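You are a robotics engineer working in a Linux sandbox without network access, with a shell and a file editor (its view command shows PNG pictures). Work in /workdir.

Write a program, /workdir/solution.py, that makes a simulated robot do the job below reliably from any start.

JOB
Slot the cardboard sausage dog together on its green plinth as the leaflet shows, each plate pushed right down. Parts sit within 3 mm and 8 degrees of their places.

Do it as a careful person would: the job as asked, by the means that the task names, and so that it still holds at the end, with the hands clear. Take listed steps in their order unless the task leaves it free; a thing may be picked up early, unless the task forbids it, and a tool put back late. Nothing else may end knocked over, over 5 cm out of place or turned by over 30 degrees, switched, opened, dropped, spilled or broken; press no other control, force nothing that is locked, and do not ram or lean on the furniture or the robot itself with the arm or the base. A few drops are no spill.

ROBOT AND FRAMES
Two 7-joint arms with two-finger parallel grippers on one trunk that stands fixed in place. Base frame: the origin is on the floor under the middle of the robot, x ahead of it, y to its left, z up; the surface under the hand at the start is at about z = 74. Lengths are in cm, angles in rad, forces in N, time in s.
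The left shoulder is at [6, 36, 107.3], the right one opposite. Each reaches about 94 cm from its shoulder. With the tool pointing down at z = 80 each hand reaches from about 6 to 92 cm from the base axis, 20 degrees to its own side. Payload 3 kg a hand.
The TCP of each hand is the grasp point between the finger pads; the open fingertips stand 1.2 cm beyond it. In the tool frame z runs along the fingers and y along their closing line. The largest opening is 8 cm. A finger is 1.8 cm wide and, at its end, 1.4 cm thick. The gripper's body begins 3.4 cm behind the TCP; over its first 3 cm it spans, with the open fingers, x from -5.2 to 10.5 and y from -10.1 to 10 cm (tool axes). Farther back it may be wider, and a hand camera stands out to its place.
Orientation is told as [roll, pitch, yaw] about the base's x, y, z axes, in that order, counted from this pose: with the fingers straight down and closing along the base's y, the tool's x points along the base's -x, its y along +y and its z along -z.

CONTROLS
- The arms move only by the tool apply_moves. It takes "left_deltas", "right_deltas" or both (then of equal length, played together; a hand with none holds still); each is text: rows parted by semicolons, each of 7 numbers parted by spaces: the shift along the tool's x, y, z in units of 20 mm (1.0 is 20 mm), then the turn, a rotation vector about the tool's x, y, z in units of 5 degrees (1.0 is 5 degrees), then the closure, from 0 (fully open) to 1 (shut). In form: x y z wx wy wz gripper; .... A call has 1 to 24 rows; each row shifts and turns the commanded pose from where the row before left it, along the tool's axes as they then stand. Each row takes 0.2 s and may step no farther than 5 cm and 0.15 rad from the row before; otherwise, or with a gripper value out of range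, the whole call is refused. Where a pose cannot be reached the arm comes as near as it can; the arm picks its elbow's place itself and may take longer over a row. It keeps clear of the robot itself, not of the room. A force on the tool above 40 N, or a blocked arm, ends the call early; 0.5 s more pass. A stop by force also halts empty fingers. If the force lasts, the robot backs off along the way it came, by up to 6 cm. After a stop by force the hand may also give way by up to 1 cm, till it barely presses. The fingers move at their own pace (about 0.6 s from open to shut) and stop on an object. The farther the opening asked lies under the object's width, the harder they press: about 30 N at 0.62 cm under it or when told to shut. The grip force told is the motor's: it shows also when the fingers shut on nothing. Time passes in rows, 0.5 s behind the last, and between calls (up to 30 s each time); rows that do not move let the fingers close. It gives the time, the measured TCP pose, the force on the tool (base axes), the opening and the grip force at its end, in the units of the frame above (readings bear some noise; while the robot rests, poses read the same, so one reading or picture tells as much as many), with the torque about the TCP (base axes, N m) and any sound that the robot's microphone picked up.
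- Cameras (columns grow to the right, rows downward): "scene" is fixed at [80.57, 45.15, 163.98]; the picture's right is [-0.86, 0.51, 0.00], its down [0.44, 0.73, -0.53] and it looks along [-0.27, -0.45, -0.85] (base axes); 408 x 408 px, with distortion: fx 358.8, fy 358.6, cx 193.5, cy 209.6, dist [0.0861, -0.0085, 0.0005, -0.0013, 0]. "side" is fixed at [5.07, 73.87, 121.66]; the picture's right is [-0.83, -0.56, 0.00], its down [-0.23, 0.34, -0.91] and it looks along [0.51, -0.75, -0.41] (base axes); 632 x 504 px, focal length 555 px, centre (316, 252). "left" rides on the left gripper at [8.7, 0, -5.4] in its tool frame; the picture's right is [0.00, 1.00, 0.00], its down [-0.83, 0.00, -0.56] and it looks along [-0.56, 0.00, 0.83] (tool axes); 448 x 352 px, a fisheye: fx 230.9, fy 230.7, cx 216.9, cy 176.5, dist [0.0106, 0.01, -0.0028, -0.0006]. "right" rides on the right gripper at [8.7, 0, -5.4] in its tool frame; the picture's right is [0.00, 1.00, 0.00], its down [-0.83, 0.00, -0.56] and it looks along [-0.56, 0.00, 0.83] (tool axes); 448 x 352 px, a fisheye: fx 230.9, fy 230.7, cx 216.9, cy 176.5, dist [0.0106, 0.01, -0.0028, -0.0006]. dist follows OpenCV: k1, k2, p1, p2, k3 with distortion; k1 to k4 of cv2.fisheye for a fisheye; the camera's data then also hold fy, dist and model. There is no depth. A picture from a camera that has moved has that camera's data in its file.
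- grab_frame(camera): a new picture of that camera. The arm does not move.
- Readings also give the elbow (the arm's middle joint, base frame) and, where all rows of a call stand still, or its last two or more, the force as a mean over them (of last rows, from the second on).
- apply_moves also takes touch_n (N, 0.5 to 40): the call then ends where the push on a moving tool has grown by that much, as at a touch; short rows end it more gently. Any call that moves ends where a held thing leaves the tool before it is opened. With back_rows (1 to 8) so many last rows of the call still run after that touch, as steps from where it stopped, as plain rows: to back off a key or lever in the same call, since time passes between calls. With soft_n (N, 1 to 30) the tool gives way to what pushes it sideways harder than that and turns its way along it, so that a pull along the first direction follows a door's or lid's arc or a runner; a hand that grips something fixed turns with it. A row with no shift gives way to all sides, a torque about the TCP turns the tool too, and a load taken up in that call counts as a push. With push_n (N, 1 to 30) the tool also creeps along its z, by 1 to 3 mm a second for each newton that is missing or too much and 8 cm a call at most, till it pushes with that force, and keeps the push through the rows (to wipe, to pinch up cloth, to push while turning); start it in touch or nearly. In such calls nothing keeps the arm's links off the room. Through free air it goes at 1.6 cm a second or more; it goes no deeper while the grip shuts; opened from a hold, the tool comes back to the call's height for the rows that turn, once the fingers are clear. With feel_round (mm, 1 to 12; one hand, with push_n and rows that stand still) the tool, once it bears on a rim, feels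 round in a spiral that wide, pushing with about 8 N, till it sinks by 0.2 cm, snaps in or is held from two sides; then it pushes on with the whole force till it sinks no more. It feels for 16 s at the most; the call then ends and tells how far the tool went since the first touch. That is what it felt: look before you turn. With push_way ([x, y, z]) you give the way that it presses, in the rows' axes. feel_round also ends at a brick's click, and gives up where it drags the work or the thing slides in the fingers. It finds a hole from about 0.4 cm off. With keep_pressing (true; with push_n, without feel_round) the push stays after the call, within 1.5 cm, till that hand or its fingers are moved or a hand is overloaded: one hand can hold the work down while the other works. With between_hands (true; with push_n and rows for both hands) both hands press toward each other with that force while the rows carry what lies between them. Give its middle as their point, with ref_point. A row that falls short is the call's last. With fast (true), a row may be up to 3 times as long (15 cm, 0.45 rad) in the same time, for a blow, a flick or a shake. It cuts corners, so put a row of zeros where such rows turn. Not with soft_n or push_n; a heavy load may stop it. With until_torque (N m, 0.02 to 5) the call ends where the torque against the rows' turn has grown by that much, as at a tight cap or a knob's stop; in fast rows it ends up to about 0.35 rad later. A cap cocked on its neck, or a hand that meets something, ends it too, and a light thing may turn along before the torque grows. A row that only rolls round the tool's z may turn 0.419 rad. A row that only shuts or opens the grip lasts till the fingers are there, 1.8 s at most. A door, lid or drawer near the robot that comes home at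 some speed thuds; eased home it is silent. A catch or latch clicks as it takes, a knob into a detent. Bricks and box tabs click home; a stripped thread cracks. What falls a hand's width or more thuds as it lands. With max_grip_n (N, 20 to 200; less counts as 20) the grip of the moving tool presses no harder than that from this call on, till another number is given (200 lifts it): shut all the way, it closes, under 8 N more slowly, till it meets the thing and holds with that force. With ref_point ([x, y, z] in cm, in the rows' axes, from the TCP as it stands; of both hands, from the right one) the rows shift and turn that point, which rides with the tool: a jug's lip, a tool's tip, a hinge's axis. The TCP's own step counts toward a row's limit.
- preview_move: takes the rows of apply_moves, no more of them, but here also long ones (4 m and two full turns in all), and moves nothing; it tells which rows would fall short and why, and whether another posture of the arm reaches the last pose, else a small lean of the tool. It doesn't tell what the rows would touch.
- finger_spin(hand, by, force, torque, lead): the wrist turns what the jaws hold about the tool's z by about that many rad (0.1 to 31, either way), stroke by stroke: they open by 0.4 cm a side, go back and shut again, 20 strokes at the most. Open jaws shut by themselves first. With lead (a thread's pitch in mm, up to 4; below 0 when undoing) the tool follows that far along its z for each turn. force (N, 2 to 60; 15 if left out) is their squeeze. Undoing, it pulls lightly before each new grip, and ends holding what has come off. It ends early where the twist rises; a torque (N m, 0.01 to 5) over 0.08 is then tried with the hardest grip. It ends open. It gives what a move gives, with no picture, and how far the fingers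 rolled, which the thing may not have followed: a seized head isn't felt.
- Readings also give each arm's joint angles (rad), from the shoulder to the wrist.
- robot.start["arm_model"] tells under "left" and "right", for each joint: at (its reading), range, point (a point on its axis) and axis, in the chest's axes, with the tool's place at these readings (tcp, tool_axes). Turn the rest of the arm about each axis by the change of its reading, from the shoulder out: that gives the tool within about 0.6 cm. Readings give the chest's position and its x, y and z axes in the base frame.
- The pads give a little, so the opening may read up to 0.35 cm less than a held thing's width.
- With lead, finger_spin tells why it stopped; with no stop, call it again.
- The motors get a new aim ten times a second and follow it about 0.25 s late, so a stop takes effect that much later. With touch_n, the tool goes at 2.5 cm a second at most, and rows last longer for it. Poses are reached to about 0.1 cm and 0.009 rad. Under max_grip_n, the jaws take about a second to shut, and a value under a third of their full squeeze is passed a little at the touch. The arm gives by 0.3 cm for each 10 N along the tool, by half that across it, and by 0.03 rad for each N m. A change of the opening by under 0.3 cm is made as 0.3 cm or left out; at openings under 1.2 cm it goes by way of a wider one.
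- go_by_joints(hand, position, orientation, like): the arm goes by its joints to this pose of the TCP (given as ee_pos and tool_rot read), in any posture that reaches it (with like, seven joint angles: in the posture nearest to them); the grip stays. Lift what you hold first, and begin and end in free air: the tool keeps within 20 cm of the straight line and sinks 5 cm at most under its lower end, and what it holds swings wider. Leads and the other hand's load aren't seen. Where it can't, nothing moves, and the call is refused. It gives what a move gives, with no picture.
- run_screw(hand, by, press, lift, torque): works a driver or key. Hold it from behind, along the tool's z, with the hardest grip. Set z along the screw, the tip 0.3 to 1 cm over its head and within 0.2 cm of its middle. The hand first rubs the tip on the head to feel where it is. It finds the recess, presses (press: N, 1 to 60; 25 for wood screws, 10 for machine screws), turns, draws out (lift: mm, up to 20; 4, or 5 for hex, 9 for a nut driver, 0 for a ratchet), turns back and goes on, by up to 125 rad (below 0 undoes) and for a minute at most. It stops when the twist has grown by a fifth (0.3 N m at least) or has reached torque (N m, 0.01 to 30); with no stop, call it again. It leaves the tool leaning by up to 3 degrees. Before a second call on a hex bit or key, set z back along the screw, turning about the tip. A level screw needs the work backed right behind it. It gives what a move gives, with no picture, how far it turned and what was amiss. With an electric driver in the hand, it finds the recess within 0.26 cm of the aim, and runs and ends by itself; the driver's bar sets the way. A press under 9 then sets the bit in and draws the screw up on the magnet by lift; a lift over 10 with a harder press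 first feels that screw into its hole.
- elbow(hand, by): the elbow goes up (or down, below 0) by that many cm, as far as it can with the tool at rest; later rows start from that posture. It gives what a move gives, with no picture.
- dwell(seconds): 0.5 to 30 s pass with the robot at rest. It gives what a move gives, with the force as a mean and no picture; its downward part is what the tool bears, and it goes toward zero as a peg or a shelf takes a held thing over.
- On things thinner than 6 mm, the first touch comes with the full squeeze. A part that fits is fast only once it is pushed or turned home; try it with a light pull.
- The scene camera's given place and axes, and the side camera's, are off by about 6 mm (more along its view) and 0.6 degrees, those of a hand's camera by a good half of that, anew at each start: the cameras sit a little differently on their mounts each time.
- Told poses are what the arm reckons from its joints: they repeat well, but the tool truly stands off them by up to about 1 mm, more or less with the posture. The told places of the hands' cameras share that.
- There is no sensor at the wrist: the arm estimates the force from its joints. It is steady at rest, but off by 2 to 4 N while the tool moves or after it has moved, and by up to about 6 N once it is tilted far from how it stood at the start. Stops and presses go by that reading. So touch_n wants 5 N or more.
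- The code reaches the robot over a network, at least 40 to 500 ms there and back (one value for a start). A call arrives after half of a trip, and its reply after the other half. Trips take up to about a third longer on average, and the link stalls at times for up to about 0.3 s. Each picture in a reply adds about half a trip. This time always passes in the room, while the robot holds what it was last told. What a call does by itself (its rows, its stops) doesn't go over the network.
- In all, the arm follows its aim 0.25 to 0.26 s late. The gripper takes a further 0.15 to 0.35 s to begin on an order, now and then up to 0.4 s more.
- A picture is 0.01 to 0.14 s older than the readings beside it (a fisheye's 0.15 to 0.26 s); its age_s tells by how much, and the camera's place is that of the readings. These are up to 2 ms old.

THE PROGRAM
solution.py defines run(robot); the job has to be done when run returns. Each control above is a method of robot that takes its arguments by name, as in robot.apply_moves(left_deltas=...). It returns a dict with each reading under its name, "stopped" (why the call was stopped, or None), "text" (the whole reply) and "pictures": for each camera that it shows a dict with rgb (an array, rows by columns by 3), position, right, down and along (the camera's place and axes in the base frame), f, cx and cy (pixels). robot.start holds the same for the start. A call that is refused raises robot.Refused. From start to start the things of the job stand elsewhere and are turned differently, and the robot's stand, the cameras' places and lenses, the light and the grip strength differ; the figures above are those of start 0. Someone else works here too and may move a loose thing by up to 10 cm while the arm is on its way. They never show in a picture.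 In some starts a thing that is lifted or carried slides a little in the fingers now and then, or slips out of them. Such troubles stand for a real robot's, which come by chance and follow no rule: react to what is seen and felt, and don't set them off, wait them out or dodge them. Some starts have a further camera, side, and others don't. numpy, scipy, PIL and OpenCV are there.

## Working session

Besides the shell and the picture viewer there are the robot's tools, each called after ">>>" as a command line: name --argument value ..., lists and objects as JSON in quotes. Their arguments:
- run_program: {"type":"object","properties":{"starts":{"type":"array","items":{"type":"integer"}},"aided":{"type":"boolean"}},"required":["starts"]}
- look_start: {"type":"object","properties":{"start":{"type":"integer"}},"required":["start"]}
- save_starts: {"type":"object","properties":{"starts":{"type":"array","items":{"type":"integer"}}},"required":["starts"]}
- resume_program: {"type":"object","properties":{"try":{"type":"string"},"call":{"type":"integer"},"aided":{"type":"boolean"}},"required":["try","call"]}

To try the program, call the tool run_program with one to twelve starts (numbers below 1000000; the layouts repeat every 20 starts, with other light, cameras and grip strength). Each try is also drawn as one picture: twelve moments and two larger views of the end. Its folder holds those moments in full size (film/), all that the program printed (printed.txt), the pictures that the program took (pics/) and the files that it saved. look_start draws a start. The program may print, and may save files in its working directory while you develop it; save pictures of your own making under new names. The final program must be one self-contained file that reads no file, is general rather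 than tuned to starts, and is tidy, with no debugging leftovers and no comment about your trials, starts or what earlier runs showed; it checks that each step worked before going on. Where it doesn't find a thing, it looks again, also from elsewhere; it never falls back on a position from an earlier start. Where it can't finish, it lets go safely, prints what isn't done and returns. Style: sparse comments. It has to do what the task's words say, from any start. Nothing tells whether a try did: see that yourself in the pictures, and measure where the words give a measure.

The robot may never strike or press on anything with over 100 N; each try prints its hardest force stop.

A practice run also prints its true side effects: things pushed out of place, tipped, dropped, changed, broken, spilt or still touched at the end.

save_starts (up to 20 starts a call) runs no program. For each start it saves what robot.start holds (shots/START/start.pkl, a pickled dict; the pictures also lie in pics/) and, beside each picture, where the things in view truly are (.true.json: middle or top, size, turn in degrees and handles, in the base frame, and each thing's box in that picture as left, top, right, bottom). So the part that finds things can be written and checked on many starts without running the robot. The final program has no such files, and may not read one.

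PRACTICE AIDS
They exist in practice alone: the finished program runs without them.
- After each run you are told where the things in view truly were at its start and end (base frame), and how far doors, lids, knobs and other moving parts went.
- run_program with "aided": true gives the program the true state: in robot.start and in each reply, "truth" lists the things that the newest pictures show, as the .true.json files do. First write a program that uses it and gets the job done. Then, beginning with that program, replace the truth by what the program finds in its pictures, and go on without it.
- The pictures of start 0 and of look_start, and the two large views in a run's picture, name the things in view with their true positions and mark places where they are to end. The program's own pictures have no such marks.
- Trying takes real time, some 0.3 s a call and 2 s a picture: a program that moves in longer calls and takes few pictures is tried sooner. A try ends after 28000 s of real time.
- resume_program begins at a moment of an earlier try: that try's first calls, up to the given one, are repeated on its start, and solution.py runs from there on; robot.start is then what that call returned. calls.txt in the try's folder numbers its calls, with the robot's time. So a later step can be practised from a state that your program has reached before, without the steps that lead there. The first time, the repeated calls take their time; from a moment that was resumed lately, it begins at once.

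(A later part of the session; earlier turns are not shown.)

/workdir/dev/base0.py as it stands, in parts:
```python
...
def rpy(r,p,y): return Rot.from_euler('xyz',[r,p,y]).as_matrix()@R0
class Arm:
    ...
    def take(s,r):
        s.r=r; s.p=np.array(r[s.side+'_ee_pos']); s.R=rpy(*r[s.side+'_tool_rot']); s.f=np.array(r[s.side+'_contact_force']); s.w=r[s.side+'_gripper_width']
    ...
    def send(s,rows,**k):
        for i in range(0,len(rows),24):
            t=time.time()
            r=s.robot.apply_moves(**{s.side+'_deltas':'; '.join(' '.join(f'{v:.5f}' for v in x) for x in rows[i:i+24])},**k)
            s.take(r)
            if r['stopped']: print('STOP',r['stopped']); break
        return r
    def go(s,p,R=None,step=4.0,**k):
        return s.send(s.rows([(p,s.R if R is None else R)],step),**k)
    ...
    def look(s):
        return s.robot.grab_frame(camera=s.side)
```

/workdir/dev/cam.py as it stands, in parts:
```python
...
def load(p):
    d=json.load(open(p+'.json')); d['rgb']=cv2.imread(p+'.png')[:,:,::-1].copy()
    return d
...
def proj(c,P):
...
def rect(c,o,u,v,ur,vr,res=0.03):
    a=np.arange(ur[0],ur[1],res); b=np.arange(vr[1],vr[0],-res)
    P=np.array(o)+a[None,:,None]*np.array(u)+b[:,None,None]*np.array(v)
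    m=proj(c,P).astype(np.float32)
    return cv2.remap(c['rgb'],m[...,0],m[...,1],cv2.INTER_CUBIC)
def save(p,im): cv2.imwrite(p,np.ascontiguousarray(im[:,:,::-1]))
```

>>> resume_program --try "runs/003_start0" --call 44

```text
start 0: the program ran to its end; ended at 40 s after 2 calls; force stops 0; side effects: none; picture: runs/004_start0/film.png
truly, at the start (base frame, cm): green plinth middle [64.2, 1.5, 75.3], turned -90.0 degrees; body plate middle [49.2, 3.5, 79.8], turned -90.0 degrees; leg plate middle [69.6, 36.9, 79.4], turned -90.0 degrees; leg plate middle [69.9, -21.1, 79.4], turned -90.0 degrees; red rib middle [62.3, 28.1, 78.2], turned -90.0 degrees; yellow rib middle [54.9, 28.0, 77.9], turned -90.0 degrees; red rib middle [62.5, -29.9, 78.2], turned -90.0 degrees; yellow rib middle [55.1, -30.0, 77.9], turned -90.0 degrees; blue rib middle [47.7, -21.2, 77.7], turned -90.0 degrees; yellow rib middle [47.7, -30.0, 77.9], turned -90.0 degrees; blue rib middle [55.1, -21.2, 77.7], turned -90.0 degrees; green collar middle [62.2, 36.9, 78.4], turned -90.0 degrees; head plate middle [69.7, 28.1, 77.7], turned -90.0 degrees; muzzle plate middle [47.5, 28.0, 77.0], turned -90.0 degrees; nose plate middle [47.4, 36.8, 76.5], turned -90.0 degrees; ear plate middle [54.8, 36.8, 78.2], turned -90.0 degrees
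truly, at the end (base frame, cm): green plinth middle [64.2, 1.5, 75.3], turned -90.0 degrees; body plate middle [49.2, 3.5, 79.8], turned -90.0 degrees; leg plate middle [69.6, 36.9, 79.4], turned -90.0 degrees; leg plate middle [69.9, -21.1, 79.4], turned -90.0 degrees; red rib middle [62.3, 28.1, 78.2], turned -90.0 degrees; yellow rib middle [54.9, 28.0, 77.9], turned -90.0 degrees; red rib middle [62.5, -29.9, 78.2], turned -90.0 degrees; yellow rib middle [55.1, -30.0, 77.9], turned -90.0 degrees; blue rib middle [47.7, -21.2, 77.7], turned -90.0 degrees; yellow rib middle [47.7, -30.0, 77.9], turned -90.0 degrees; blue rib middle [55.1, -21.2, 77.7], turned -90.0 degrees; green collar middle [62.2, 36.9, 78.4], turned -90.0 degrees; head plate middle [69.7, 28.1, 77.7], turned -90.0 degrees; muzzle plate middle [47.5, 28.0, 77.0], turned -90.0 degrees; nose plate middle [47.4, 36.8, 76.5], turned -90.0 degrees; ear plate middle [54.8, 36.8, 78.2], turned -90.0 degrees
['t: 39.1', 'left_ee_pos: [67.77, 36.79, 90.13]', 'left_tool_rot: [-0.004, -0.525, -0.002]', 'left_contact_force: [1.0, -0.1, 1.3]', 'left_mean force: [0.94, -0.16, 1.25]', 'left_wrist_torque: [-0.05, 0.33, 0.18]', 'left_gripper_width: 8.01', 'left_gripper_force: 0.0', 'left_joint angles: [-2.576, -0.705, 2.255, 1.843, -1.874, -0.574, 2.061]', 'left_elbow: [30.09, 28.32, 127.99]', 'chest position: [-0.0, 0.01, 107.29]', 'chest axes: [[1.0, 0.0, 0.0], [0.0, 1.0, 0.0], [0.0, 0.0, 1.0]]']
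{'stopped': None, 'text': 'left hand would fall short: row 1, 2, 3, 4, 5, 6 (row 1: joint 6, 7 at its end (1 is at the shoulder); short by 3.1 cm and 0.087 rad; another posture of the arm reaches the last pose)', 'left hand would fall short': 'row 1, 2, 3, 4, 5, 6 (row 1: joint 6, 7 at its end (1 is at the shoulder); short by 3.1 cm and 0.087 rad; another posture of the arm reaches the last pose)', 'pictures': {}}
['t: 39.9', 'left_ee_pos: [67.62, 36.53, 90.17]', 'left_tool_rot: [-0.004, -0.527, -0.002]', 'left_contact_force: [0.8, 0.9, 1.8]', 'left_wrist_torque: [-0.02, 0.43, -0.07]', 'left_gripper_width: 8.01', 'left_gripper_force: 0.1', 'left_joint angles: [-2.567, -0.7, 2.253, 1.852, -1.874, -0.569, 2.061]', 'left_elbow: [29.91, 28.22, 128.1]', 'left hand out of reach, approached as far as the arm can: row 1 (row 1: joint 6, 7 at its end (1 is at the shoulder); short by 3.1 cm and 0.087 rad)', "left joints allow a turn about the tool's z of: [6.109, 0.0]", 'chest position: [-0.0, 0.01, 107.29]', 'chest axes: [[1.0, 0.0, 0.0], [0.0, 1.0, 0.0], [0.0, 0.0, 1.0]]'] ['stopped', 'text', 't', 'left_ee_pos', 'left_tool_rot', 'left_contact_force', 'left_wrist_torque', 'left_gripper_width', 'left_gripper_force', 'left_joint angles', 'left_elbow', 'left hand out of reach, approached as far as the arm can', 'right_ee_pos', 'right_tool_rot', 'right_contact_force', 'right_wrist_torque', 'right_gripper_width', 'right_gripper_force', 'right_joint angles', 'right_elbow', "left joints allow a turn about the tool's z of", 'chest position', 'chest axes', 'pictures']
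```

```bash
cd /workdir/dev; cat > g1.py <<'EOF'
from cam import *
log=pickle.load(open('../runs/003_start0/log.pkl','rb'))
def grid(im,ur,vr,res,st=1):
    im=im.copy()
    for a in np.arange(np.ceil(ur[0]),ur[1],st):
        x=int(round((a-ur[0])/res)); im[:8,x]=255; cv2.putText(im,f'{a:.0f}',(x+2,20),0,.4,(255,255,255))
    for b in np.arange(np.ceil(vr[0]),vr[1],st):
        y=int(round((vr[1]-b)/res)); 
        if y<im.shape[0]: im[y,:8]=255; cv2.putText(im,f'{b:.0f}',(10,y+4),0,.4,(255,255,255))
    return im
def br(im): return (255*(im/255.)**0.7).astype(np.uint8)
if __name__=='__main__':
    ims=[]
    for i in range(6):
        c=log[i][4]; y=c['position'][1]; ur=(-y+3.5-4.5,-y+3.5+4.5)
        im=rect(c,[49.0,3.5,75.2],[0,-1,0],[0,0,1],ur,(-1,10),0.02)[:550,:450]
        ims.append(grid(br(im),ur,(-1,10),0.02))
    a=np.vstack([np.hstack(ims[:3]),np.hstack(ims[3:])])
    save('../v.png',a)
    ims=[]
    for i,(x,y) in zip([6,7,8,9,10,11,12,13,27,33],[(47.5,28),(47.4,36.8),(54.9,28),(54.8,36.8),(62.3,28.1),(62.2,36.9),(69.7,28.1),(69.6,36.9),(47.7,-21.2),(69.9,-21.1)]):
        c=log[i][4]; ur=(-3.5,3.5)
        im=rect(c,[x-.2,y,75.0],[0,-1,0],[0,0,1],ur,(-.5,9.5),0.022)[:450,:318]
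        ims.append(grid(br(im),ur,(-.5,9.5),0.022))
    save('../v2.png',np.vstack([np.hstack(ims[:5]),np.hstack(ims[5:])]))
EOF
python3 g1.py
```

```text
(no output)
```

View /workdir/v.png

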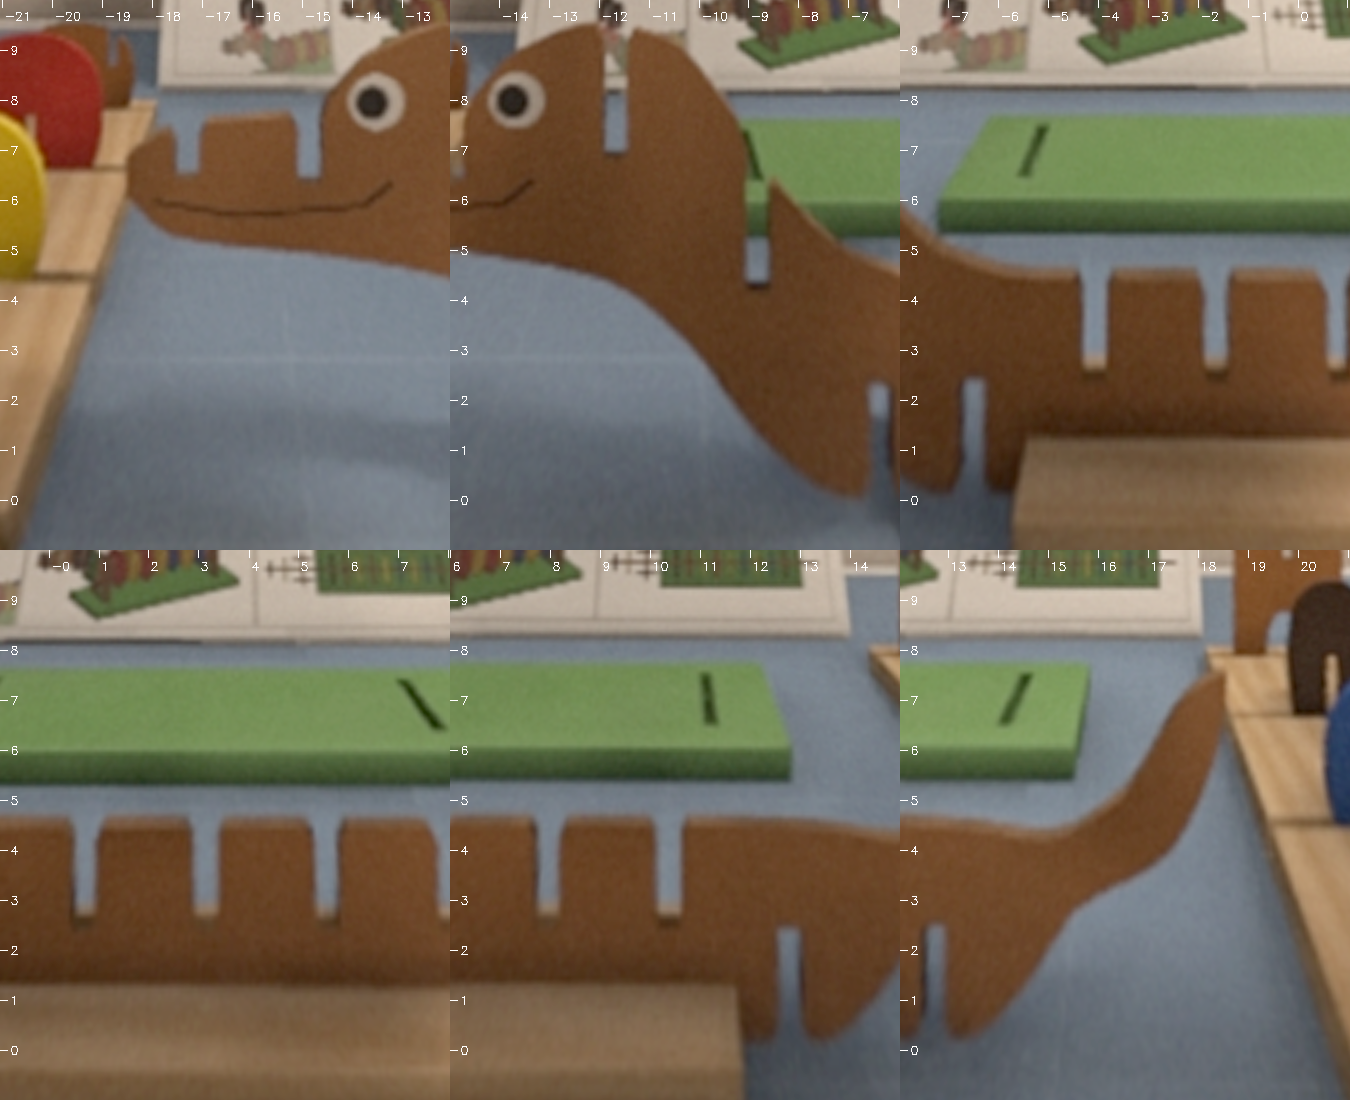

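View /workdir/v2.png

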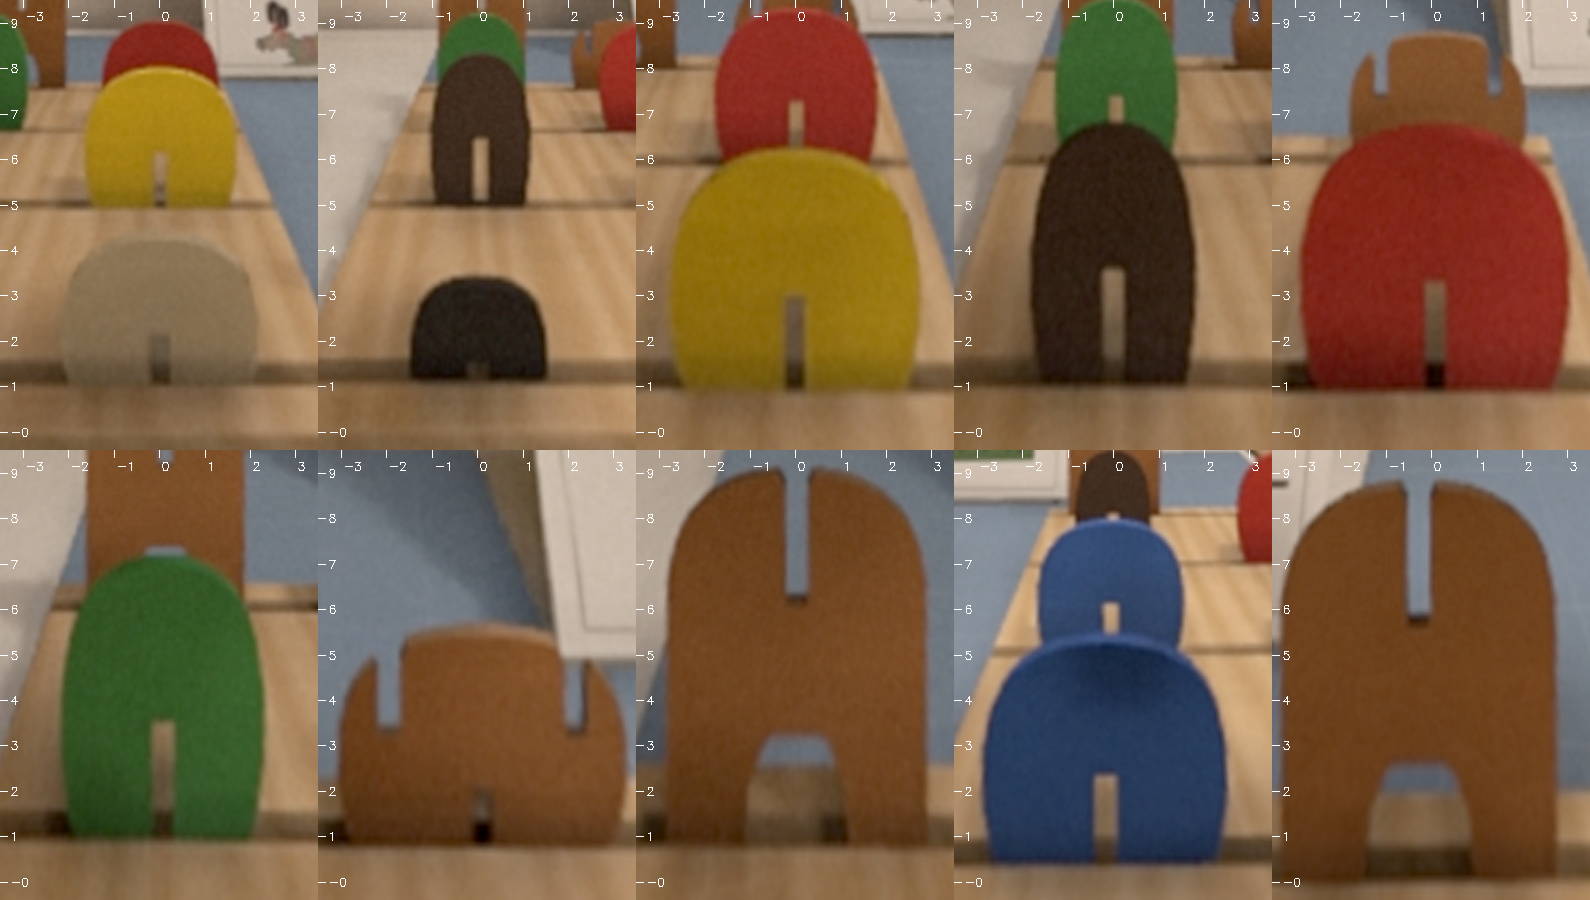

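```bash
cd /workdir/dev; python3 -c "
from cam import *
ims=[load(f'../shots/{i}/pics/000_'+('left' if i%3 else 'right'))['rgb'][::-1,::-1] for i in (1,2,3,4,6,9,10,11,13,16,17,18)]
save('../v.png',np.vstack([np.hstack(ims[k:k+4]) for k in (0,4,8)]))
"
```

```text
(no output)
```

View /workdir/v.png

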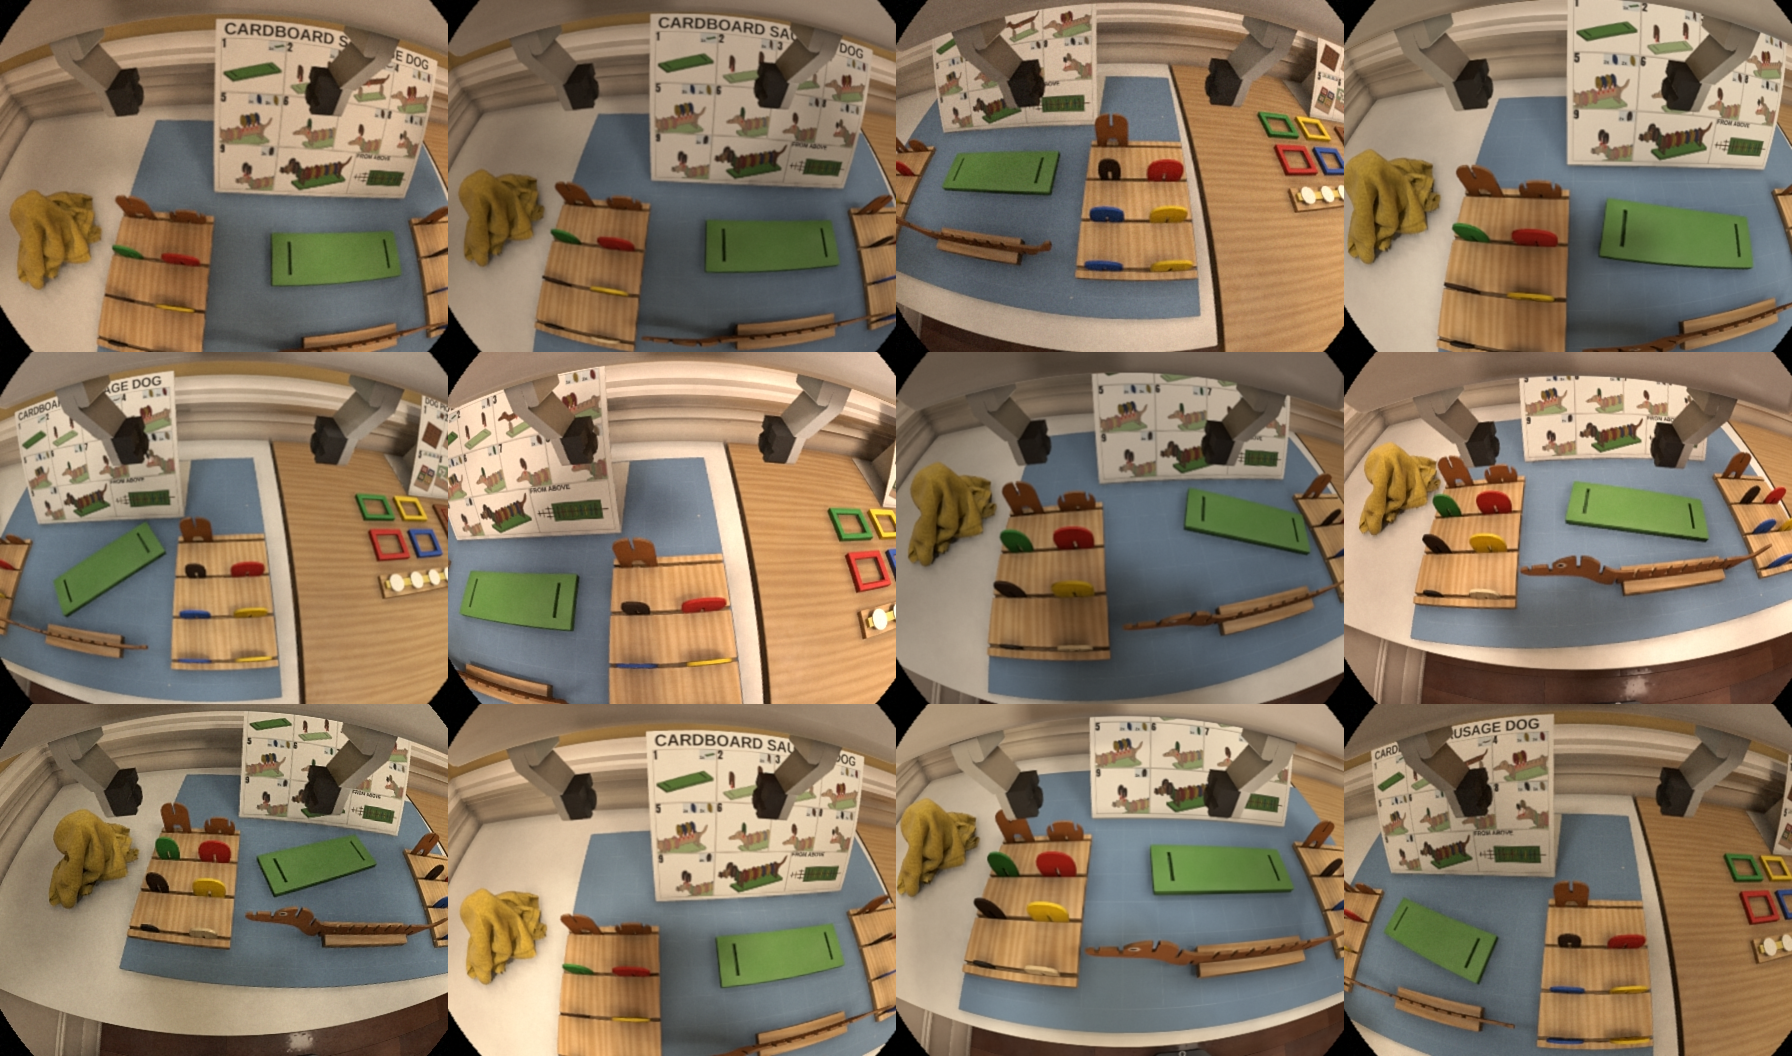

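```bash
cd /workdir; cat dev/base0.py > solution.py; cat >> solution.py <<'EOF'
def run(robot):
    np.set_printoptions(precision=3,suppress=True)
    L=Arm(robot,'left'); Rr=Arm(robot,'right')
    P=np.array([t for t in robot.start['truth'] if 'plinth' in t['name']][0]['centre'])
    log=[]
    def shot(A,p,R,tag):
        A.go(p,R); A.send([np.r_[np.zeros(6),A.g]]); r=A.look()
        log.append((tag,A.side,A.p,A.R,r['pictures'][A.side],A.r[A.side+'_joint angles']))
    def err(A,p,R): return np.r_[A.p-p,Rot.from_matrix(A.R@R.T).as_rotvec()]
    Rr.go([45,-45,103])
    for A,sg in ((L,1),(Rr,-1)):
        A.go([P[0]-5,P[1],98],rpy(0,0,0))
        for dx,dy,z,yaw in ((-3,0,94,0),(0,0,84,0),(0,6,84,0),(0,-6,84,0),(0,0,90,45),(0,0,90,-45),(0,0,90,-90),(0,0,94,-90),(0,0,90,-135)):
            shot(A,[P[0]+dx,P[1]+dy,z],rpy(0,0,np.radians(yaw*sg)),'plinth')
        R=rpy(0,0,0)
        for g in (0.5,0.75,1):
            A.g=g; A.go(A.p); shot(A,[P[0],P[1],86],R,'fing')
        A.g=0
        if A is L:
            p=np.array([P[0],P[1]+9,88.]); A.go(p,R); print('far',err(A,p,R))
            for i in range(3):
                A.go(p,R); print('corr',err(A,p,R))
            for i in range(8):
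                p=p-[0,0,.5]; A.go(p,R); print('down',err(A,p,R),A.f)
            for d in (.05,.05,.05,-.05,-.05,-.05):
                p=p+[d,0,0]; A.go(p,R); print('x',err(A,p,R),A.f)
            for d in (.05,.05,.05,-.05,-.05,-.05):
                p=p+[0,d,0]; A.go(p,R); print('y',err(A,p,R),A.f)
            A.take(robot.dwell(seconds=3)); print('dwell',err(A,p,R),A.f)
        A.go([P[0]-5,P[1],98]); A.go([45,45*sg,103])
    pickle.dump(log,open('log.pkl','wb'))
EOF
```

```text
(no output)
```

>>> run_program --starts '[0]' --aided true

```text
start 0: the program ran to its end; ended at 107 s after 110 calls; force stops 0; side effects: none; picture: runs/005_start0/film.png
truly, at the start (base frame, cm): green plinth middle [64.2, 1.5, 75.3], turned -90.0 degrees; body plate middle [49.2, 3.5, 79.8], turned -90.0 degrees; leg plate middle [69.6, 36.9, 79.4], turned -90.0 degrees; leg plate middle [69.9, -21.1, 79.4], turned -90.0 degrees; red rib middle [62.3, 28.1, 78.2], turned -90.0 degrees; yellow rib middle [54.9, 28.0, 77.9], turned -90.0 degrees; red rib middle [62.5, -29.9, 78.2], turned -90.0 degrees; yellow rib middle [55.1, -30.0, 77.9], turned -90.0 degrees; blue rib middle [47.7, -21.2, 77.7], turned -90.0 degrees; yellow rib middle [47.7, -30.0, 77.9], turned -90.0 degrees; blue rib middle [55.1, -21.2, 77.7], turned -90.0 degrees; green collar middle [62.2, 36.9, 78.4], turned -90.0 degrees; head plate middle [69.7, 28.1, 77.7], turned -90.0 degrees; muzzle plate middle [47.5, 28.0, 77.0], turned -90.0 degrees; nose plate middle [47.4, 36.8, 76.5], turned -90.0 degrees; ear plate middle [54.8, 36.8, 78.2], turned -90.0 degrees
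truly, at the end (base frame, cm): green plinth middle [64.2, 1.5, 75.3], turned -90.0 degrees; body plate middle [49.2, 3.5, 79.8], turned -90.0 degrees; leg plate middle [69.6, 36.9, 79.4], turned -90.0 degrees; leg plate middle [69.9, -21.1, 79.4], turned -90.0 degrees; red rib middle [62.3, 28.1, 78.2], turned -90.0 degrees; yellow rib middle [54.9, 28.0, 77.9], turned -90.0 degrees; red rib middle [62.5, -29.9, 78.2], turned -90.0 degrees; yellow rib middle [55.1, -30.0, 77.9], turned -90.0 degrees; blue rib middle [47.7, -21.2, 77.7], turned -90.0 degrees; yellow rib middle [47.7, -30.0, 77.9], turned -90.0 degrees; blue rib middle [55.1, -21.2, 77.7], turned -90.0 degrees; green collar middle [62.2, 36.9, 78.4], turned -90.0 degrees; head plate middle [69.7, 28.1, 77.7], turned -90.0 degrees; muzzle plate middle [47.5, 28.0, 77.0], turned -90.0 degrees; nose plate middle [47.4, 36.8, 76.5], turned -90.0 degrees; ear plate middle [54.8, 36.8, 78.2], turned -90.0 degrees
far [-0.04   0.07   0.1   -0.    -0.003 -0.002]
corr [ 0.05   0.02  -0.06  -0.    -0.001 -0.003]
corr [-0.01  -0.1   -0.03   0.004  0.001  0.003]
corr [ 0.02   0.05   0.01  -0.005  0.007  0.003]
down [ 0.     0.01   0.    -0.002 -0.005 -0.005] [1.4 0.4 1. ]
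down [ 0.03   0.03  -0.03   0.002  0.002  0.005] [ 2.   0.5 -0.2]
down [-0.04   0.02   0.04   0.002  0.002 -0.005] [ 2.3 -0.3  0.6]
down [ 0.04  -0.02   0.03  -0.003 -0.005  0.005] [ 1.  -0.2  0.9]
down [-0.04   0.03   0.01   0.002  0.002 -0.005] [0.6 0.4 1.2]
down [ 0.01  -0.07  -0.04   0.002  0.002  0.005] [0.8 0.8 1.5]
down [-0.01   0.03   0.06  -0.002 -0.004 -0.003] [-0.3  0.6  1.5]
down [ 0.02   0.    -0.05  -0.002 -0.002 -0.002] [0.9 1.3 3. ]
x [-0.01   0.    -0.05   0.003  0.005  0.007] [1.4 1.1 3.1]
x [ 0.01  -0.03   0.06  -0.002 -0.002 -0.003] [1.6 1.2 2.5]
x [ 0.     0.05  -0.04  -0.002 -0.002 -0.002] [1.1 0.6 2.5]
x [ 0.03  -0.03   0.02   0.003  0.005 -0.002] [ 1.4 -0.2  1.9]
x [-0.04   0.02   0.    -0.002 -0.002 -0.002] [ 1.2 -0.3  1.5]
x [ 0.02   0.03   0.01  -0.002 -0.002  0.007] [ 1.6 -0.6  1. ]
y [ 0.02  -0.03   0.01   0.003  0.005 -0.002] [1.6 0.3 1.2]
y [-0.08  -0.03   0.01  -0.002 -0.002 -0.002] [1.1 0.1 1.5]
y [-0.01   0.03  -0.01  -0.002 -0.002 -0.002] [0.5 0.1 1.7]
y [ 0.07   0.01  -0.03  -0.002 -0.002 -0.002] [0.4 0.  1.8]
y [ 0.02  -0.03   0.01   0.003  0.005  0.007] [0.2 0.1 1.2]
y [ 0.     0.01   0.    -0.001 -0.002 -0.003] [0.6 0.3 0.9]
dwell [-0.02   0.02  -0.01  -0.001 -0.002 -0.002] [0.4 0.4 1.1]
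```

```bash
cd /workdir/dev; cat > col.py <<'EOF'
from cam import *
import collections
np.set_printoptions(precision=2,suppress=True,linewidth=200)
S=collections.defaultdict(list)
def lc(x):
    x=np.log(np.asarray(x,float)+4); return np.stack([x[...,0]-x[...,1],x[...,2]-x[...,1],x.mean(-1)],-1)
for i in range(20):
  for side in ('left','right'):
    c=load(f'../shots/{i}/pics/000_{side}'); T=json.load(open(f'../shots/{i}/pics/000_{side}.true.json'))['things']
    F=lc(cv2.GaussianBlur(c['rgb'],(0,0),.7))
    m=(F[...,0]<-0.05)&(F[...,1]>0.0)&(F[...,1]<.45)&(F[...,2]>3.8)
    mat=np.median(F[m],0); S['mat abs'].append(mat)
    for t in T:
        p=np.array(t['centre']); n=t['name']
        if n=='body plate': p=p+[0,10.5,1.8]
        elif n=='green plinth': p=p+[0,0,.7]
        elif n=='leg plate': p=p+[0,1.5,1]
        elif n=='head plate': p=p+[0,0,1]
        else: p=p+[0,0,t['size'][2]*.25]
        d=p-c['position']; d/=np.linalg.norm(d)
        if n!='green plinth' and d[0]<0.3: continue
        u=proj(c,p).round().astype(int)
        if 30<u[0]<418 and 5<u[1]<240:
            S[n].append(F[u[1],u[0]]-mat)
            if n=='yellow rib':
                u=proj(c,p*[1,1,0]+[-3,0,76]).round().astype(int)
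                if u[1]>0: S['wood'].append(F[u[1],u[0]]-mat)
for k,v in S.items():
    v=np.array(v); print(f'{k:14s}',len(v),np.median(v,0),v.min(0),v.max(0))
EOF
python3 col.py; python3 -c "
from cam import *
log=pickle.load(open('../runs/005_start0/log.pkl','rb'))
ims=[log[i][4]['rgb'] for i in (1,4,6,10,11,22)]
save('../v.png',np.vstack([np.hstack(ims[k:k+3]) for k in (0,3)]))
print([l[5] for l in log[::4]])
"
```

```text
mat abs        40 [-0.09  0.07  4.67] [-0.16  0.03  4.47] [-0.06  0.15  4.98]
green plinth   40 [-0.17 -0.75 -0.18] [-0.18 -0.81 -0.44] [-0.13 -0.7  -0.03]
leg plate      42 [ 0.75 -1.   -0.87] [ 0.62 -1.18 -1.24] [ 0.82 -0.71 -0.61]
red rib        32 [ 1.63 -0.55 -1.08] [ 1.21 -0.79 -1.52] [ 1.77 -0.44 -0.7 ]
yellow rib     23 [ 0.45 -2.33 -0.69] [ 0.29 -2.95 -1.01] [ 0.48 -1.13  0.04]
wood           23 [ 0.38 -0.5   0.15] [ 0.01 -0.62 -0.33] [ 0.48 -0.    0.33]
green collar   17 [-0.54 -1.19 -1.15] [-0.6  -1.46 -1.59] [-0.33 -0.88 -0.5 ]
head plate     22 [ 0.75 -0.99 -0.86] [ 0.63 -1.09 -1.15] [ 0.8  -0.76 -0.63]
ear plate      11 [ 0.58 -0.61 -1.77] [ 0.44 -0.9  -2.02] [ 0.69 -0.42 -1.17]
body plate     5 [ 0.66 -0.75 -0.75] [ 0.64 -0.77 -0.9 ] [ 0.67 -0.72 -0.65]
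blue rib       9 [-0.3   0.45 -0.91] [-0.37  0.36 -1.18] [-0.09  0.49 -0.28]
muzzle plate   3 [ 0.3  -0.43  0.25] [ 0.28 -0.54 -0.14] [ 0.35 -0.4   0.44]
nose plate     2 [ 0.3  -0.44 -1.26] [ 0.29 -0.44 -1.41] [ 0.31 -0.43 -1.11]
[[0.424, 0.452, 0.15, 1.796, -0.084, 0.897, 0.609], [0.557, 0.581, -0.024, 1.689, 0.016, 0.873, 1.309], [0.098, 0.648, 0.513, 1.682, -0.387, 0.915, -1.592], [0.382, 0.508, 0.246, 1.719, -0.145, 0.932, 0.686], [0.522, 0.623, 0.061, 1.62, -0.047, 0.895, 1.386], [0.073, 0.731, 0.613, 1.595, -0.483, 0.974, -1.518]]
```

View /workdir/v.png

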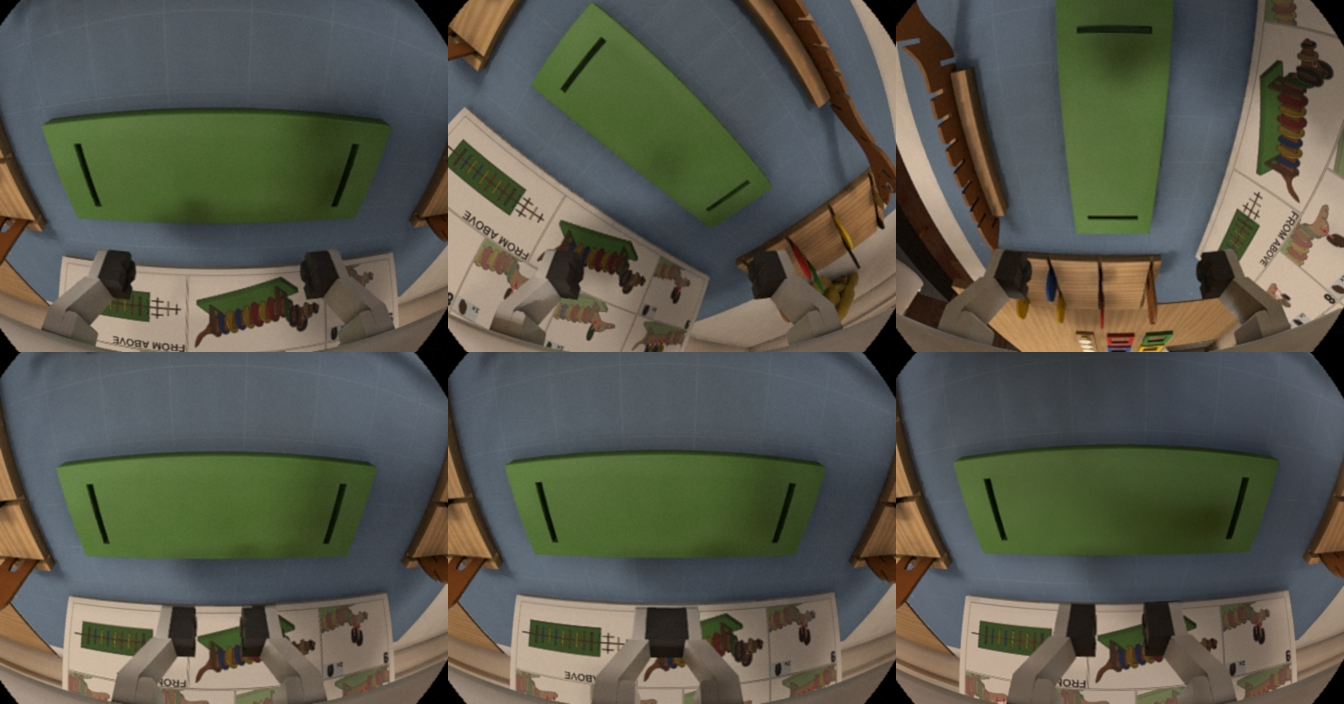

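```bash
cd /workdir/dev; cat > vis0.py <<'EOF'
import numpy as np, cv2
from scipy.spatial.transform import Rotation as Rot
from scipy.ndimage import gaussian_filter1d
def rotv(w): return Rot.from_rotvec(w).as_matrix()
def Rz(a): return rotv([0,0,a])
class View:
    def __init__(s,pic,mount):
        s.pic=pic; s.rgb=np.asarray(pic['rgb'],np.float32); s.mount=mount
        s.pos0=np.array(pic['position'],float); s.ax0=np.array([pic['right'],pic['down'],pic['along']],float)
    def pose(s,mount=None):
        m=s.mount if mount is None else mount
        return s.pos0+m[:3]@s.ax0, rotv(m[3:])@s.ax0
    def project(s,P,mount=None):
        pos,ax=s.pose(mount); q=(P-pos)@ax.T; c=s.pic; k=c['dist']
        r=np.hypot(q[...,0],q[...,1])+1e-12; th=np.arctan2(r,q[...,2]); t2=th*th
        td=th*(1+t2*(k[0]+t2*(k[1]+t2*(k[2]+t2*k[3]))))/r
        return np.stack([c['f']*q[...,0]*td+c['cx'],c['fy']*q[...,1]*td+c['cy']],-1)
    def sample(s,uv,img=None):
        uv=uv.astype(np.float32)
        return cv2.remap(s.rgb if img is None else img,uv[...,0],uv[...,1],cv2.INTER_CUBIC,borderMode=cv2.BORDER_REPLICATE)
    def rect(s,o,u,v,ur,vr,res):
        a=np.arange(ur[0],ur[1],res); b=np.arange(vr[1],vr[0],-res)
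        return s.sample(s.project(np.array(o)+a[None,:,None]*np.array(u)+b[:,None,None]*np.array(v)))
def measure(v,P,T,N,reach,mount=None,sign=0):
    p=v.project(P,mount); t=v.project(P+.01*T,mount)-p; t/=np.linalg.norm(t,axis=1,keepdims=True)
    n=np.c_[-t[:,1],t[:,0]]; n*=np.sign(np.sum(n*(v.project(P+.01*N,mount)-p),1))[:,None]
    d=np.arange(-reach-3,reach+3.01,.5)
    prof=sum(v.sample(p[:,None]+d[None,:,None]*n[:,None]+k*t[:,None]) for k in (-1,0,1))/3
    g=gaussian_filter1d(prof,1.4,axis=1,order=1)*2
    m=np.linalg.norm(g,axis=2)
    sc=m*(np.abs(d)<=reach)*np.exp(-.5*(d/reach)**2)
    if sign: sc=sc*(g.sum(2)*sign>0)
    pk=np.zeros_like(m,bool); pk[:,1:-1]=(m[:,1:-1]>=m[:,:-2])&(m[:,1:-1]>m[:,2:])
    sc=sc*pk; i=np.clip(sc.argmax(1),1,len(d)-2); j=np.arange(len(p))
    a,b,c=m[j,i-1],m[j,i],m[j,i+1]
    off=d[i]+.25*(a-c)/np.minimum(a-2*b+c,-1e-6)
    ok=(sc[j,i]>2)&(p[:,0]>6)&(p[:,0]<442)&(p[:,1]>6)&(p[:,1]<240)&(np.hypot(p[:,0]-223.5,p[:,1]-175.5)<232)
    return p+off[:,None]*n,n,ok,b
EOF
cat > cal0.py <<'EOF'
from vis0 import *
import pickle,sys
from scipy.optimize import least_squares
np.set_printoptions(precision=3,suppress=True,linewidth=200)
log=pickle.load(open('../runs/005_start0/log.pkl','rb'))
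def box(cx,hx,hy,st):
    P=[];T=[];N=[]
    for sg in (1,-1):
        for a in np.arange(-hx+.3,hx-.29,st): P.append([cx+a,sg*hy,0]);T.append([1,0,0]);N.append([0,sg,0])
        for a in (np.arange(-hy+.3,hy-.29,st)): P.append([cx+sg*hx,a,0]);T.append([0,1,0]);N.append([sg,0,0])
    if hx<.31:
        for sg in (1,-1):
            for a in (-.05,.05): P.append([cx+a,sg*hy,0]);T.append([1,0,0]);N.append([0,sg,0])
    return np.array(P),np.array(T,float),np.array(N,float)
Po,To,No=box(0,12.5,4.5,.5)
Ps=[np.vstack(x) for x in zip(box(9.6,.24,2.85,.2),box(-9.6,.24,2.85,.2))]
res={}
for side in ('left','right'):
    L=[l for l in log if l[1]==side]
    print('nominal',np.mean([l[3].T@(l[4]['position']-l[2]) for l in L],0),np.mean([l[3].T@l[4]['along'] for l in L],0)*10)
    V=[View(l[4],np.zeros(6)) for l in L]
    x=np.r_[np.zeros(6),64.2,1.5,76,-np.pi/2,0,0,0,0,0]
    def W(x,P,N,kind):
        if kind==0: P=P+N*[x[10],x[10],0]
        else: P=P+N*[x[11],x[12],0]+np.c_[np.sign(P[:,0])*x[13]+x[14],0*P[:,:2]]
        return P@Rz(x[9]).T+x[6:9]
    for reach in (10,6,4,2,2,1.5):
        M=[]
        for v in V:
            R=Rz(x[9]); pos=v.pose(x[:6])[0]
            P=W(x,Po,No,0); far=np.sum((No@R.T)*(pos-P),1)<-.3
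            q,n,ok,b=measure(v,P,To@R.T,No@R.T,reach,x[:6]); ok&=far; M.append((v,Po[ok],No[ok],0,q[ok],n[ok]))
            q,n,ok,b=measure(v,W(x,Ps[0],Ps[2],1),Ps[1]@R.T,Ps[2]@R.T,reach,x[:6],1); M.append((v,Ps[0][ok],Ps[2][ok],1,q[ok],n[ok]))
        f=lambda x:[np.sum((v.project(W(x,P,N,k),x[:6])-q)*n,1) for v,P,N,k,q,n in M]
        x=least_squares(lambda x:np.r_[np.concatenate(f(x)),x[10:]*(300 if reach>3 else 1)],x,loss='cauchy',f_scale=reach/5).x
    print(side,x[:3],np.degrees(x[3:6]),x[6:9],np.degrees(x[9]),x[10:]); print(np.array([np.median(np.abs(r)) for r in f(x)]))
    res[side]=x[:6]
    for i,v in enumerate(V):
        def g(y):
            z=x.copy(); z[6:10]+=y; return np.concatenate([np.sum((v.project(W(z,P,N,k),z[:6])-q)*n,1) for _,P,N,k,q,n in M[2*i:2*i+2]])
        r=least_squares(g,np.zeros(4),loss='cauchy',f_scale=.3); print('  ',r.x[:3]*10,np.degrees(r.x[3]).round(2),np.median(np.abs(r.fun)).round(2))
pickle.dump(res,open('mount0.pkl','wb'))
EOF
python3 cal0.py
```

```text
nominal [ 8.678 -0.02  -5.254] [-5.621 -0.009  8.271]
left [-0.216 -0.421  0.257] [ 0.457 -0.658  0.42 ] [64.137  1.39  76.027] -89.60935651639832 [-0.058  0.047  0.006  0.02   0.009]
[0.146 0.191 0.113 0.124 0.172 0.101 0.158 0.355 0.205 0.145 0.156 0.122 0.133 0.18  0.181 0.229 0.164 0.115 0.26  0.084 0.142 0.07  0.167 0.157]
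   [-0.041 -0.136 -0.226] 0.03 0.11
   [-0.005  0.074  0.121] 0.02 0.1
   [ 0.217 -0.021 -0.069] 0.07 0.12
   [-0.42   0.133  0.408] 0.01 0.11
   [ 0.4   -0.081 -0.223] 0.01 0.09
   [ 0.174 -0.085  0.161] 0.06 0.11
   [ 0.024  0.209 -0.016] -0.02 0.15
   [-0.141 -0.272 -0.073] -0.04 0.12
   [0.176 0.025 0.336] -0.12 0.09
   [-0.125 -0.04  -0.183] -0.01 0.11
   [-0.108  0.043 -0.003] 0.07 0.09
   [-0.046  0.142 -0.084] 0.04 0.09
nominal [ 8.77  0.04 -5.34] [-5.62  -0.005  8.272]
right [-0.247 -0.69   1.633] [ 0.285 -0.111 -0.096] [63.96   1.51  74.979] -89.68374095672125 [-0.057  0.048 -0.006  0.025  0.003]
[0.101 0.139 0.135 0.109 0.087 0.103 0.106 0.192 0.211 0.118 0.21  0.119 0.143 0.235 0.133 0.157 0.154 0.116 0.098 0.126 0.239 0.11  0.228 0.115]
   [ 0.055 -0.108 -0.022] 0.03 0.11
   [-0.104 -0.035  0.003] -0.01 0.1
   [ 0.021 -0.056  0.031] 0.04 0.09
   [-0.307  0.007  0.197] 0.02 0.08
   [ 0.322  0.105 -0.005] 0.05 0.1
   [ 0.348  0.012 -0.155] 0.02 0.1
   [-0.057  0.288 -0.02 ] -0.05 0.11
   [ 0.014  0.068 -0.325] -0.08 0.11
   [ 0.15  -0.068  0.237] 0.04 0.09
   [-0.167  0.026  0.181] 0.01 0.09
   [-0.007 -0.014 -0.198] 0.05 0.1
   [ 0.008  0.009 -0.194] 0.05 0.1
```

```bash
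cd /workdir/dev; cat > cal1.py <<'EOF'
from vis0 import *
import pickle,sys
from scipy.optimize import least_squares
np.set_printoptions(precision=3,suppress=True,linewidth=200)
exec(open('cal0.py').read().split('res={}')[0].split('linewidth=200)')[1])
class V2(View):
    def project(s,P,mount=None):
        m=s.mount if mount is None else mount
        uv=View.project(s,P,m[:6]); c=np.array([s.pic['cx'],s.pic['cy']]); d=uv-c
        return c+m[6:8]+d*(1+m[8:10]/100+m[10]/100*np.sum(d*d,-1,keepdims=True)/230**2)
res={}
for free in (0,1):
  for side in ('left','right'):
    L=[l for l in log if l[1]==side]
    V=[V2(l[4],np.zeros(11)) for l in L]
    x=np.r_[np.zeros(6),64.2,1.5,76,-np.pi/2,0,0,0,0,0,np.zeros(5)]
    mt=lambda x:np.r_[x[:6],x[15:]]
    def W(x,P,N,kind):
        if kind==0: P=P+N*[x[10],x[13],0]
        else: P=P+N*[x[11],x[12],0]+[x[14],0,0]
        return P@Rz(x[9]).T+x[6:9]
    for reach in (10,6,4,2,2,1.5):
        M=[]
        for v in V:
            R=Rz(x[9]); pos=v.pose(x[:6])[0]
            P=W(x,Po,No,0); far=np.sum((No@R.T)*(pos-P),1)<-.3
            q,n,ok,b=measure(v,P,To@R.T,No@R.T,reach,mt(x)); ok&=far; M.append((v,Po[ok],No[ok],0,q[ok],n[ok]))
            q,n,ok,b=measure(v,W(x,Ps[0],Ps[2],1),Ps[1]@R.T,Ps[2]@R.T,reach,mt(x),1); M.append((v,Ps[0][ok],Ps[2][ok],1,q[ok],n[ok]))
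        f=lambda x:[np.sum((v.project(W(x,P,N,k),mt(x))-q)*n,1) for v,P,N,k,q,n in M]
        x=least_squares(lambda x:np.r_[np.concatenate(f(x)),x[10:15]*(300 if reach>3 else 1),(x[8]-76)*1000,x[15:]*(.3 if free and reach<3 else 300)],x,loss='soft_l1',f_scale=reach/5).x
    print(side,x[:3],np.degrees(x[3:6]),x[6:9],np.degrees(x[9]),x[10:15],x[15:],np.mean(np.abs(np.concatenate(f(x)))))
    if not free: res[side]=x[:6]
    D=[]
    for i,v in enumerate(V):
        def g(y):
            z=x.copy(); z[6:10]+=y; return np.concatenate([np.sum((v.project(W(z,P,N,k),mt(z))-q)*n,1) for _,P,N,k,q,n in M[2*i:2*i+2]])
        r=least_squares(g,np.zeros(4),loss='cauchy',f_scale=.3); D.append(r.x[:3]*10)
    print(np.array(D).T.round(2))
pickle.dump(res,open('mount0.pkl','wb'))
from cam import save
ims=[]
for i in (2,3,6):
    v=View(log[i][4],res['left']); R=Rz(np.radians(-89.62)); s=-9.6 if i!=3 else 9.6
    ims.append(v.rect(R@[s,0,0]+[64.14,1.39,76],R[:,0],R[:,1],(-3.2,3.2),(-5,5),.025)[:400,:256])
ims.append(cv2.resize(log[11][4]['rgb'][235:335,165:265],(400,400),interpolation=cv2.INTER_CUBIC))
ims.append(cv2.resize(log[10][4]['rgb'][235:335,165:265],(400,400),interpolation=cv2.INTER_CUBIC))
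save('../v.png',(255*(np.hstack(ims).clip(0,255)/255)**.6).astype(np.uint8))
EOF
python3 cal1.py
```

```text
left [-0.213 -0.417  0.322] [ 0.407 -0.648  0.432] [64.136  1.388 76.   ] -89.59182701521388 [-0.088  0.047 -0.003 -0.06   0.008] [-0.  0.  0. -0. -0.] 0.18239023379623648
[[-0.19  0.02  0.21 -0.41  0.41  0.14  0.02 -0.16  0.19 -0.13 -0.13 -0.05]
 [-0.16  0.06  0.11  0.   -0.08 -0.11  0.15 -0.29  0.04 -0.05  0.03  0.13]
 [-0.08  0.06 -0.09  0.32 -0.19  0.21 -0.09 -0.06  0.36 -0.2  -0.01 -0.09]]
right [-0.25  -0.102  0.835] [ 0.235 -0.121 -0.089] [63.959  1.511 76.   ] -89.67181283412143 [-0.087  0.047 -0.015 -0.064  0.002] [ 0.  0.  0. -0. -0.] 0.169425872136481
[[-0.09 -0.11  0.04 -0.32  0.25  0.39 -0.07 -0.    0.21 -0.15 -0.    0.01]
 [-0.11 -0.05  0.08 -0.1   0.12  0.02  0.26  0.02 -0.08 -0.07  0.01  0.03]
 [ 0.16 -0.04 -0.02  0.16  0.07 -0.08  0.01 -0.2   0.31  0.19 -0.19 -0.18]]
left [-0.213 -0.383  0.385] [ 0.436 -0.404  0.414] [64.142  1.389 76.   ] -89.62161138755356 [-0.087  0.048 -0.003 -0.058  0.008] [-0.989  0.416 -0.282 -0.388  0.073] 0.17809798939802657
[[-0.39  0.12  0.28 -0.32  0.29  0.07  0.01 -0.16  0.2  -0.08 -0.08  0.  ]
 [-0.15  0.05  0.08  0.01 -0.07 -0.09  0.15 -0.15  0.01 -0.05  0.03  0.13]
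 [ 0.02  0.02 -0.12  0.28 -0.15  0.29 -0.04  0.06  0.42 -0.22 -0.03 -0.11]]
right [-0.243 -0.087  0.813] [ 0.263 -0.535 -0.064] [63.967  1.51  76.   ] -89.62423437912977 [-0.088  0.047 -0.012 -0.064  0.003] [ 1.73   0.184  0.215  0.079 -0.18 ] 0.16339858107341346
[[ 0.03 -0.07  0.07 -0.28  0.15  0.37 -0.08  0.01  0.15 -0.08  0.05  0.06]
 [-0.15 -0.03  0.09 -0.06  0.1  -0.02  0.2  -0.05 -0.06 -0.06  0.02  0.04]
 [-0.07 -0.04  0.    0.18  0.07 -0.03  0.13 -0.08  0.3   0.14 -0.23 -0.23]]
```

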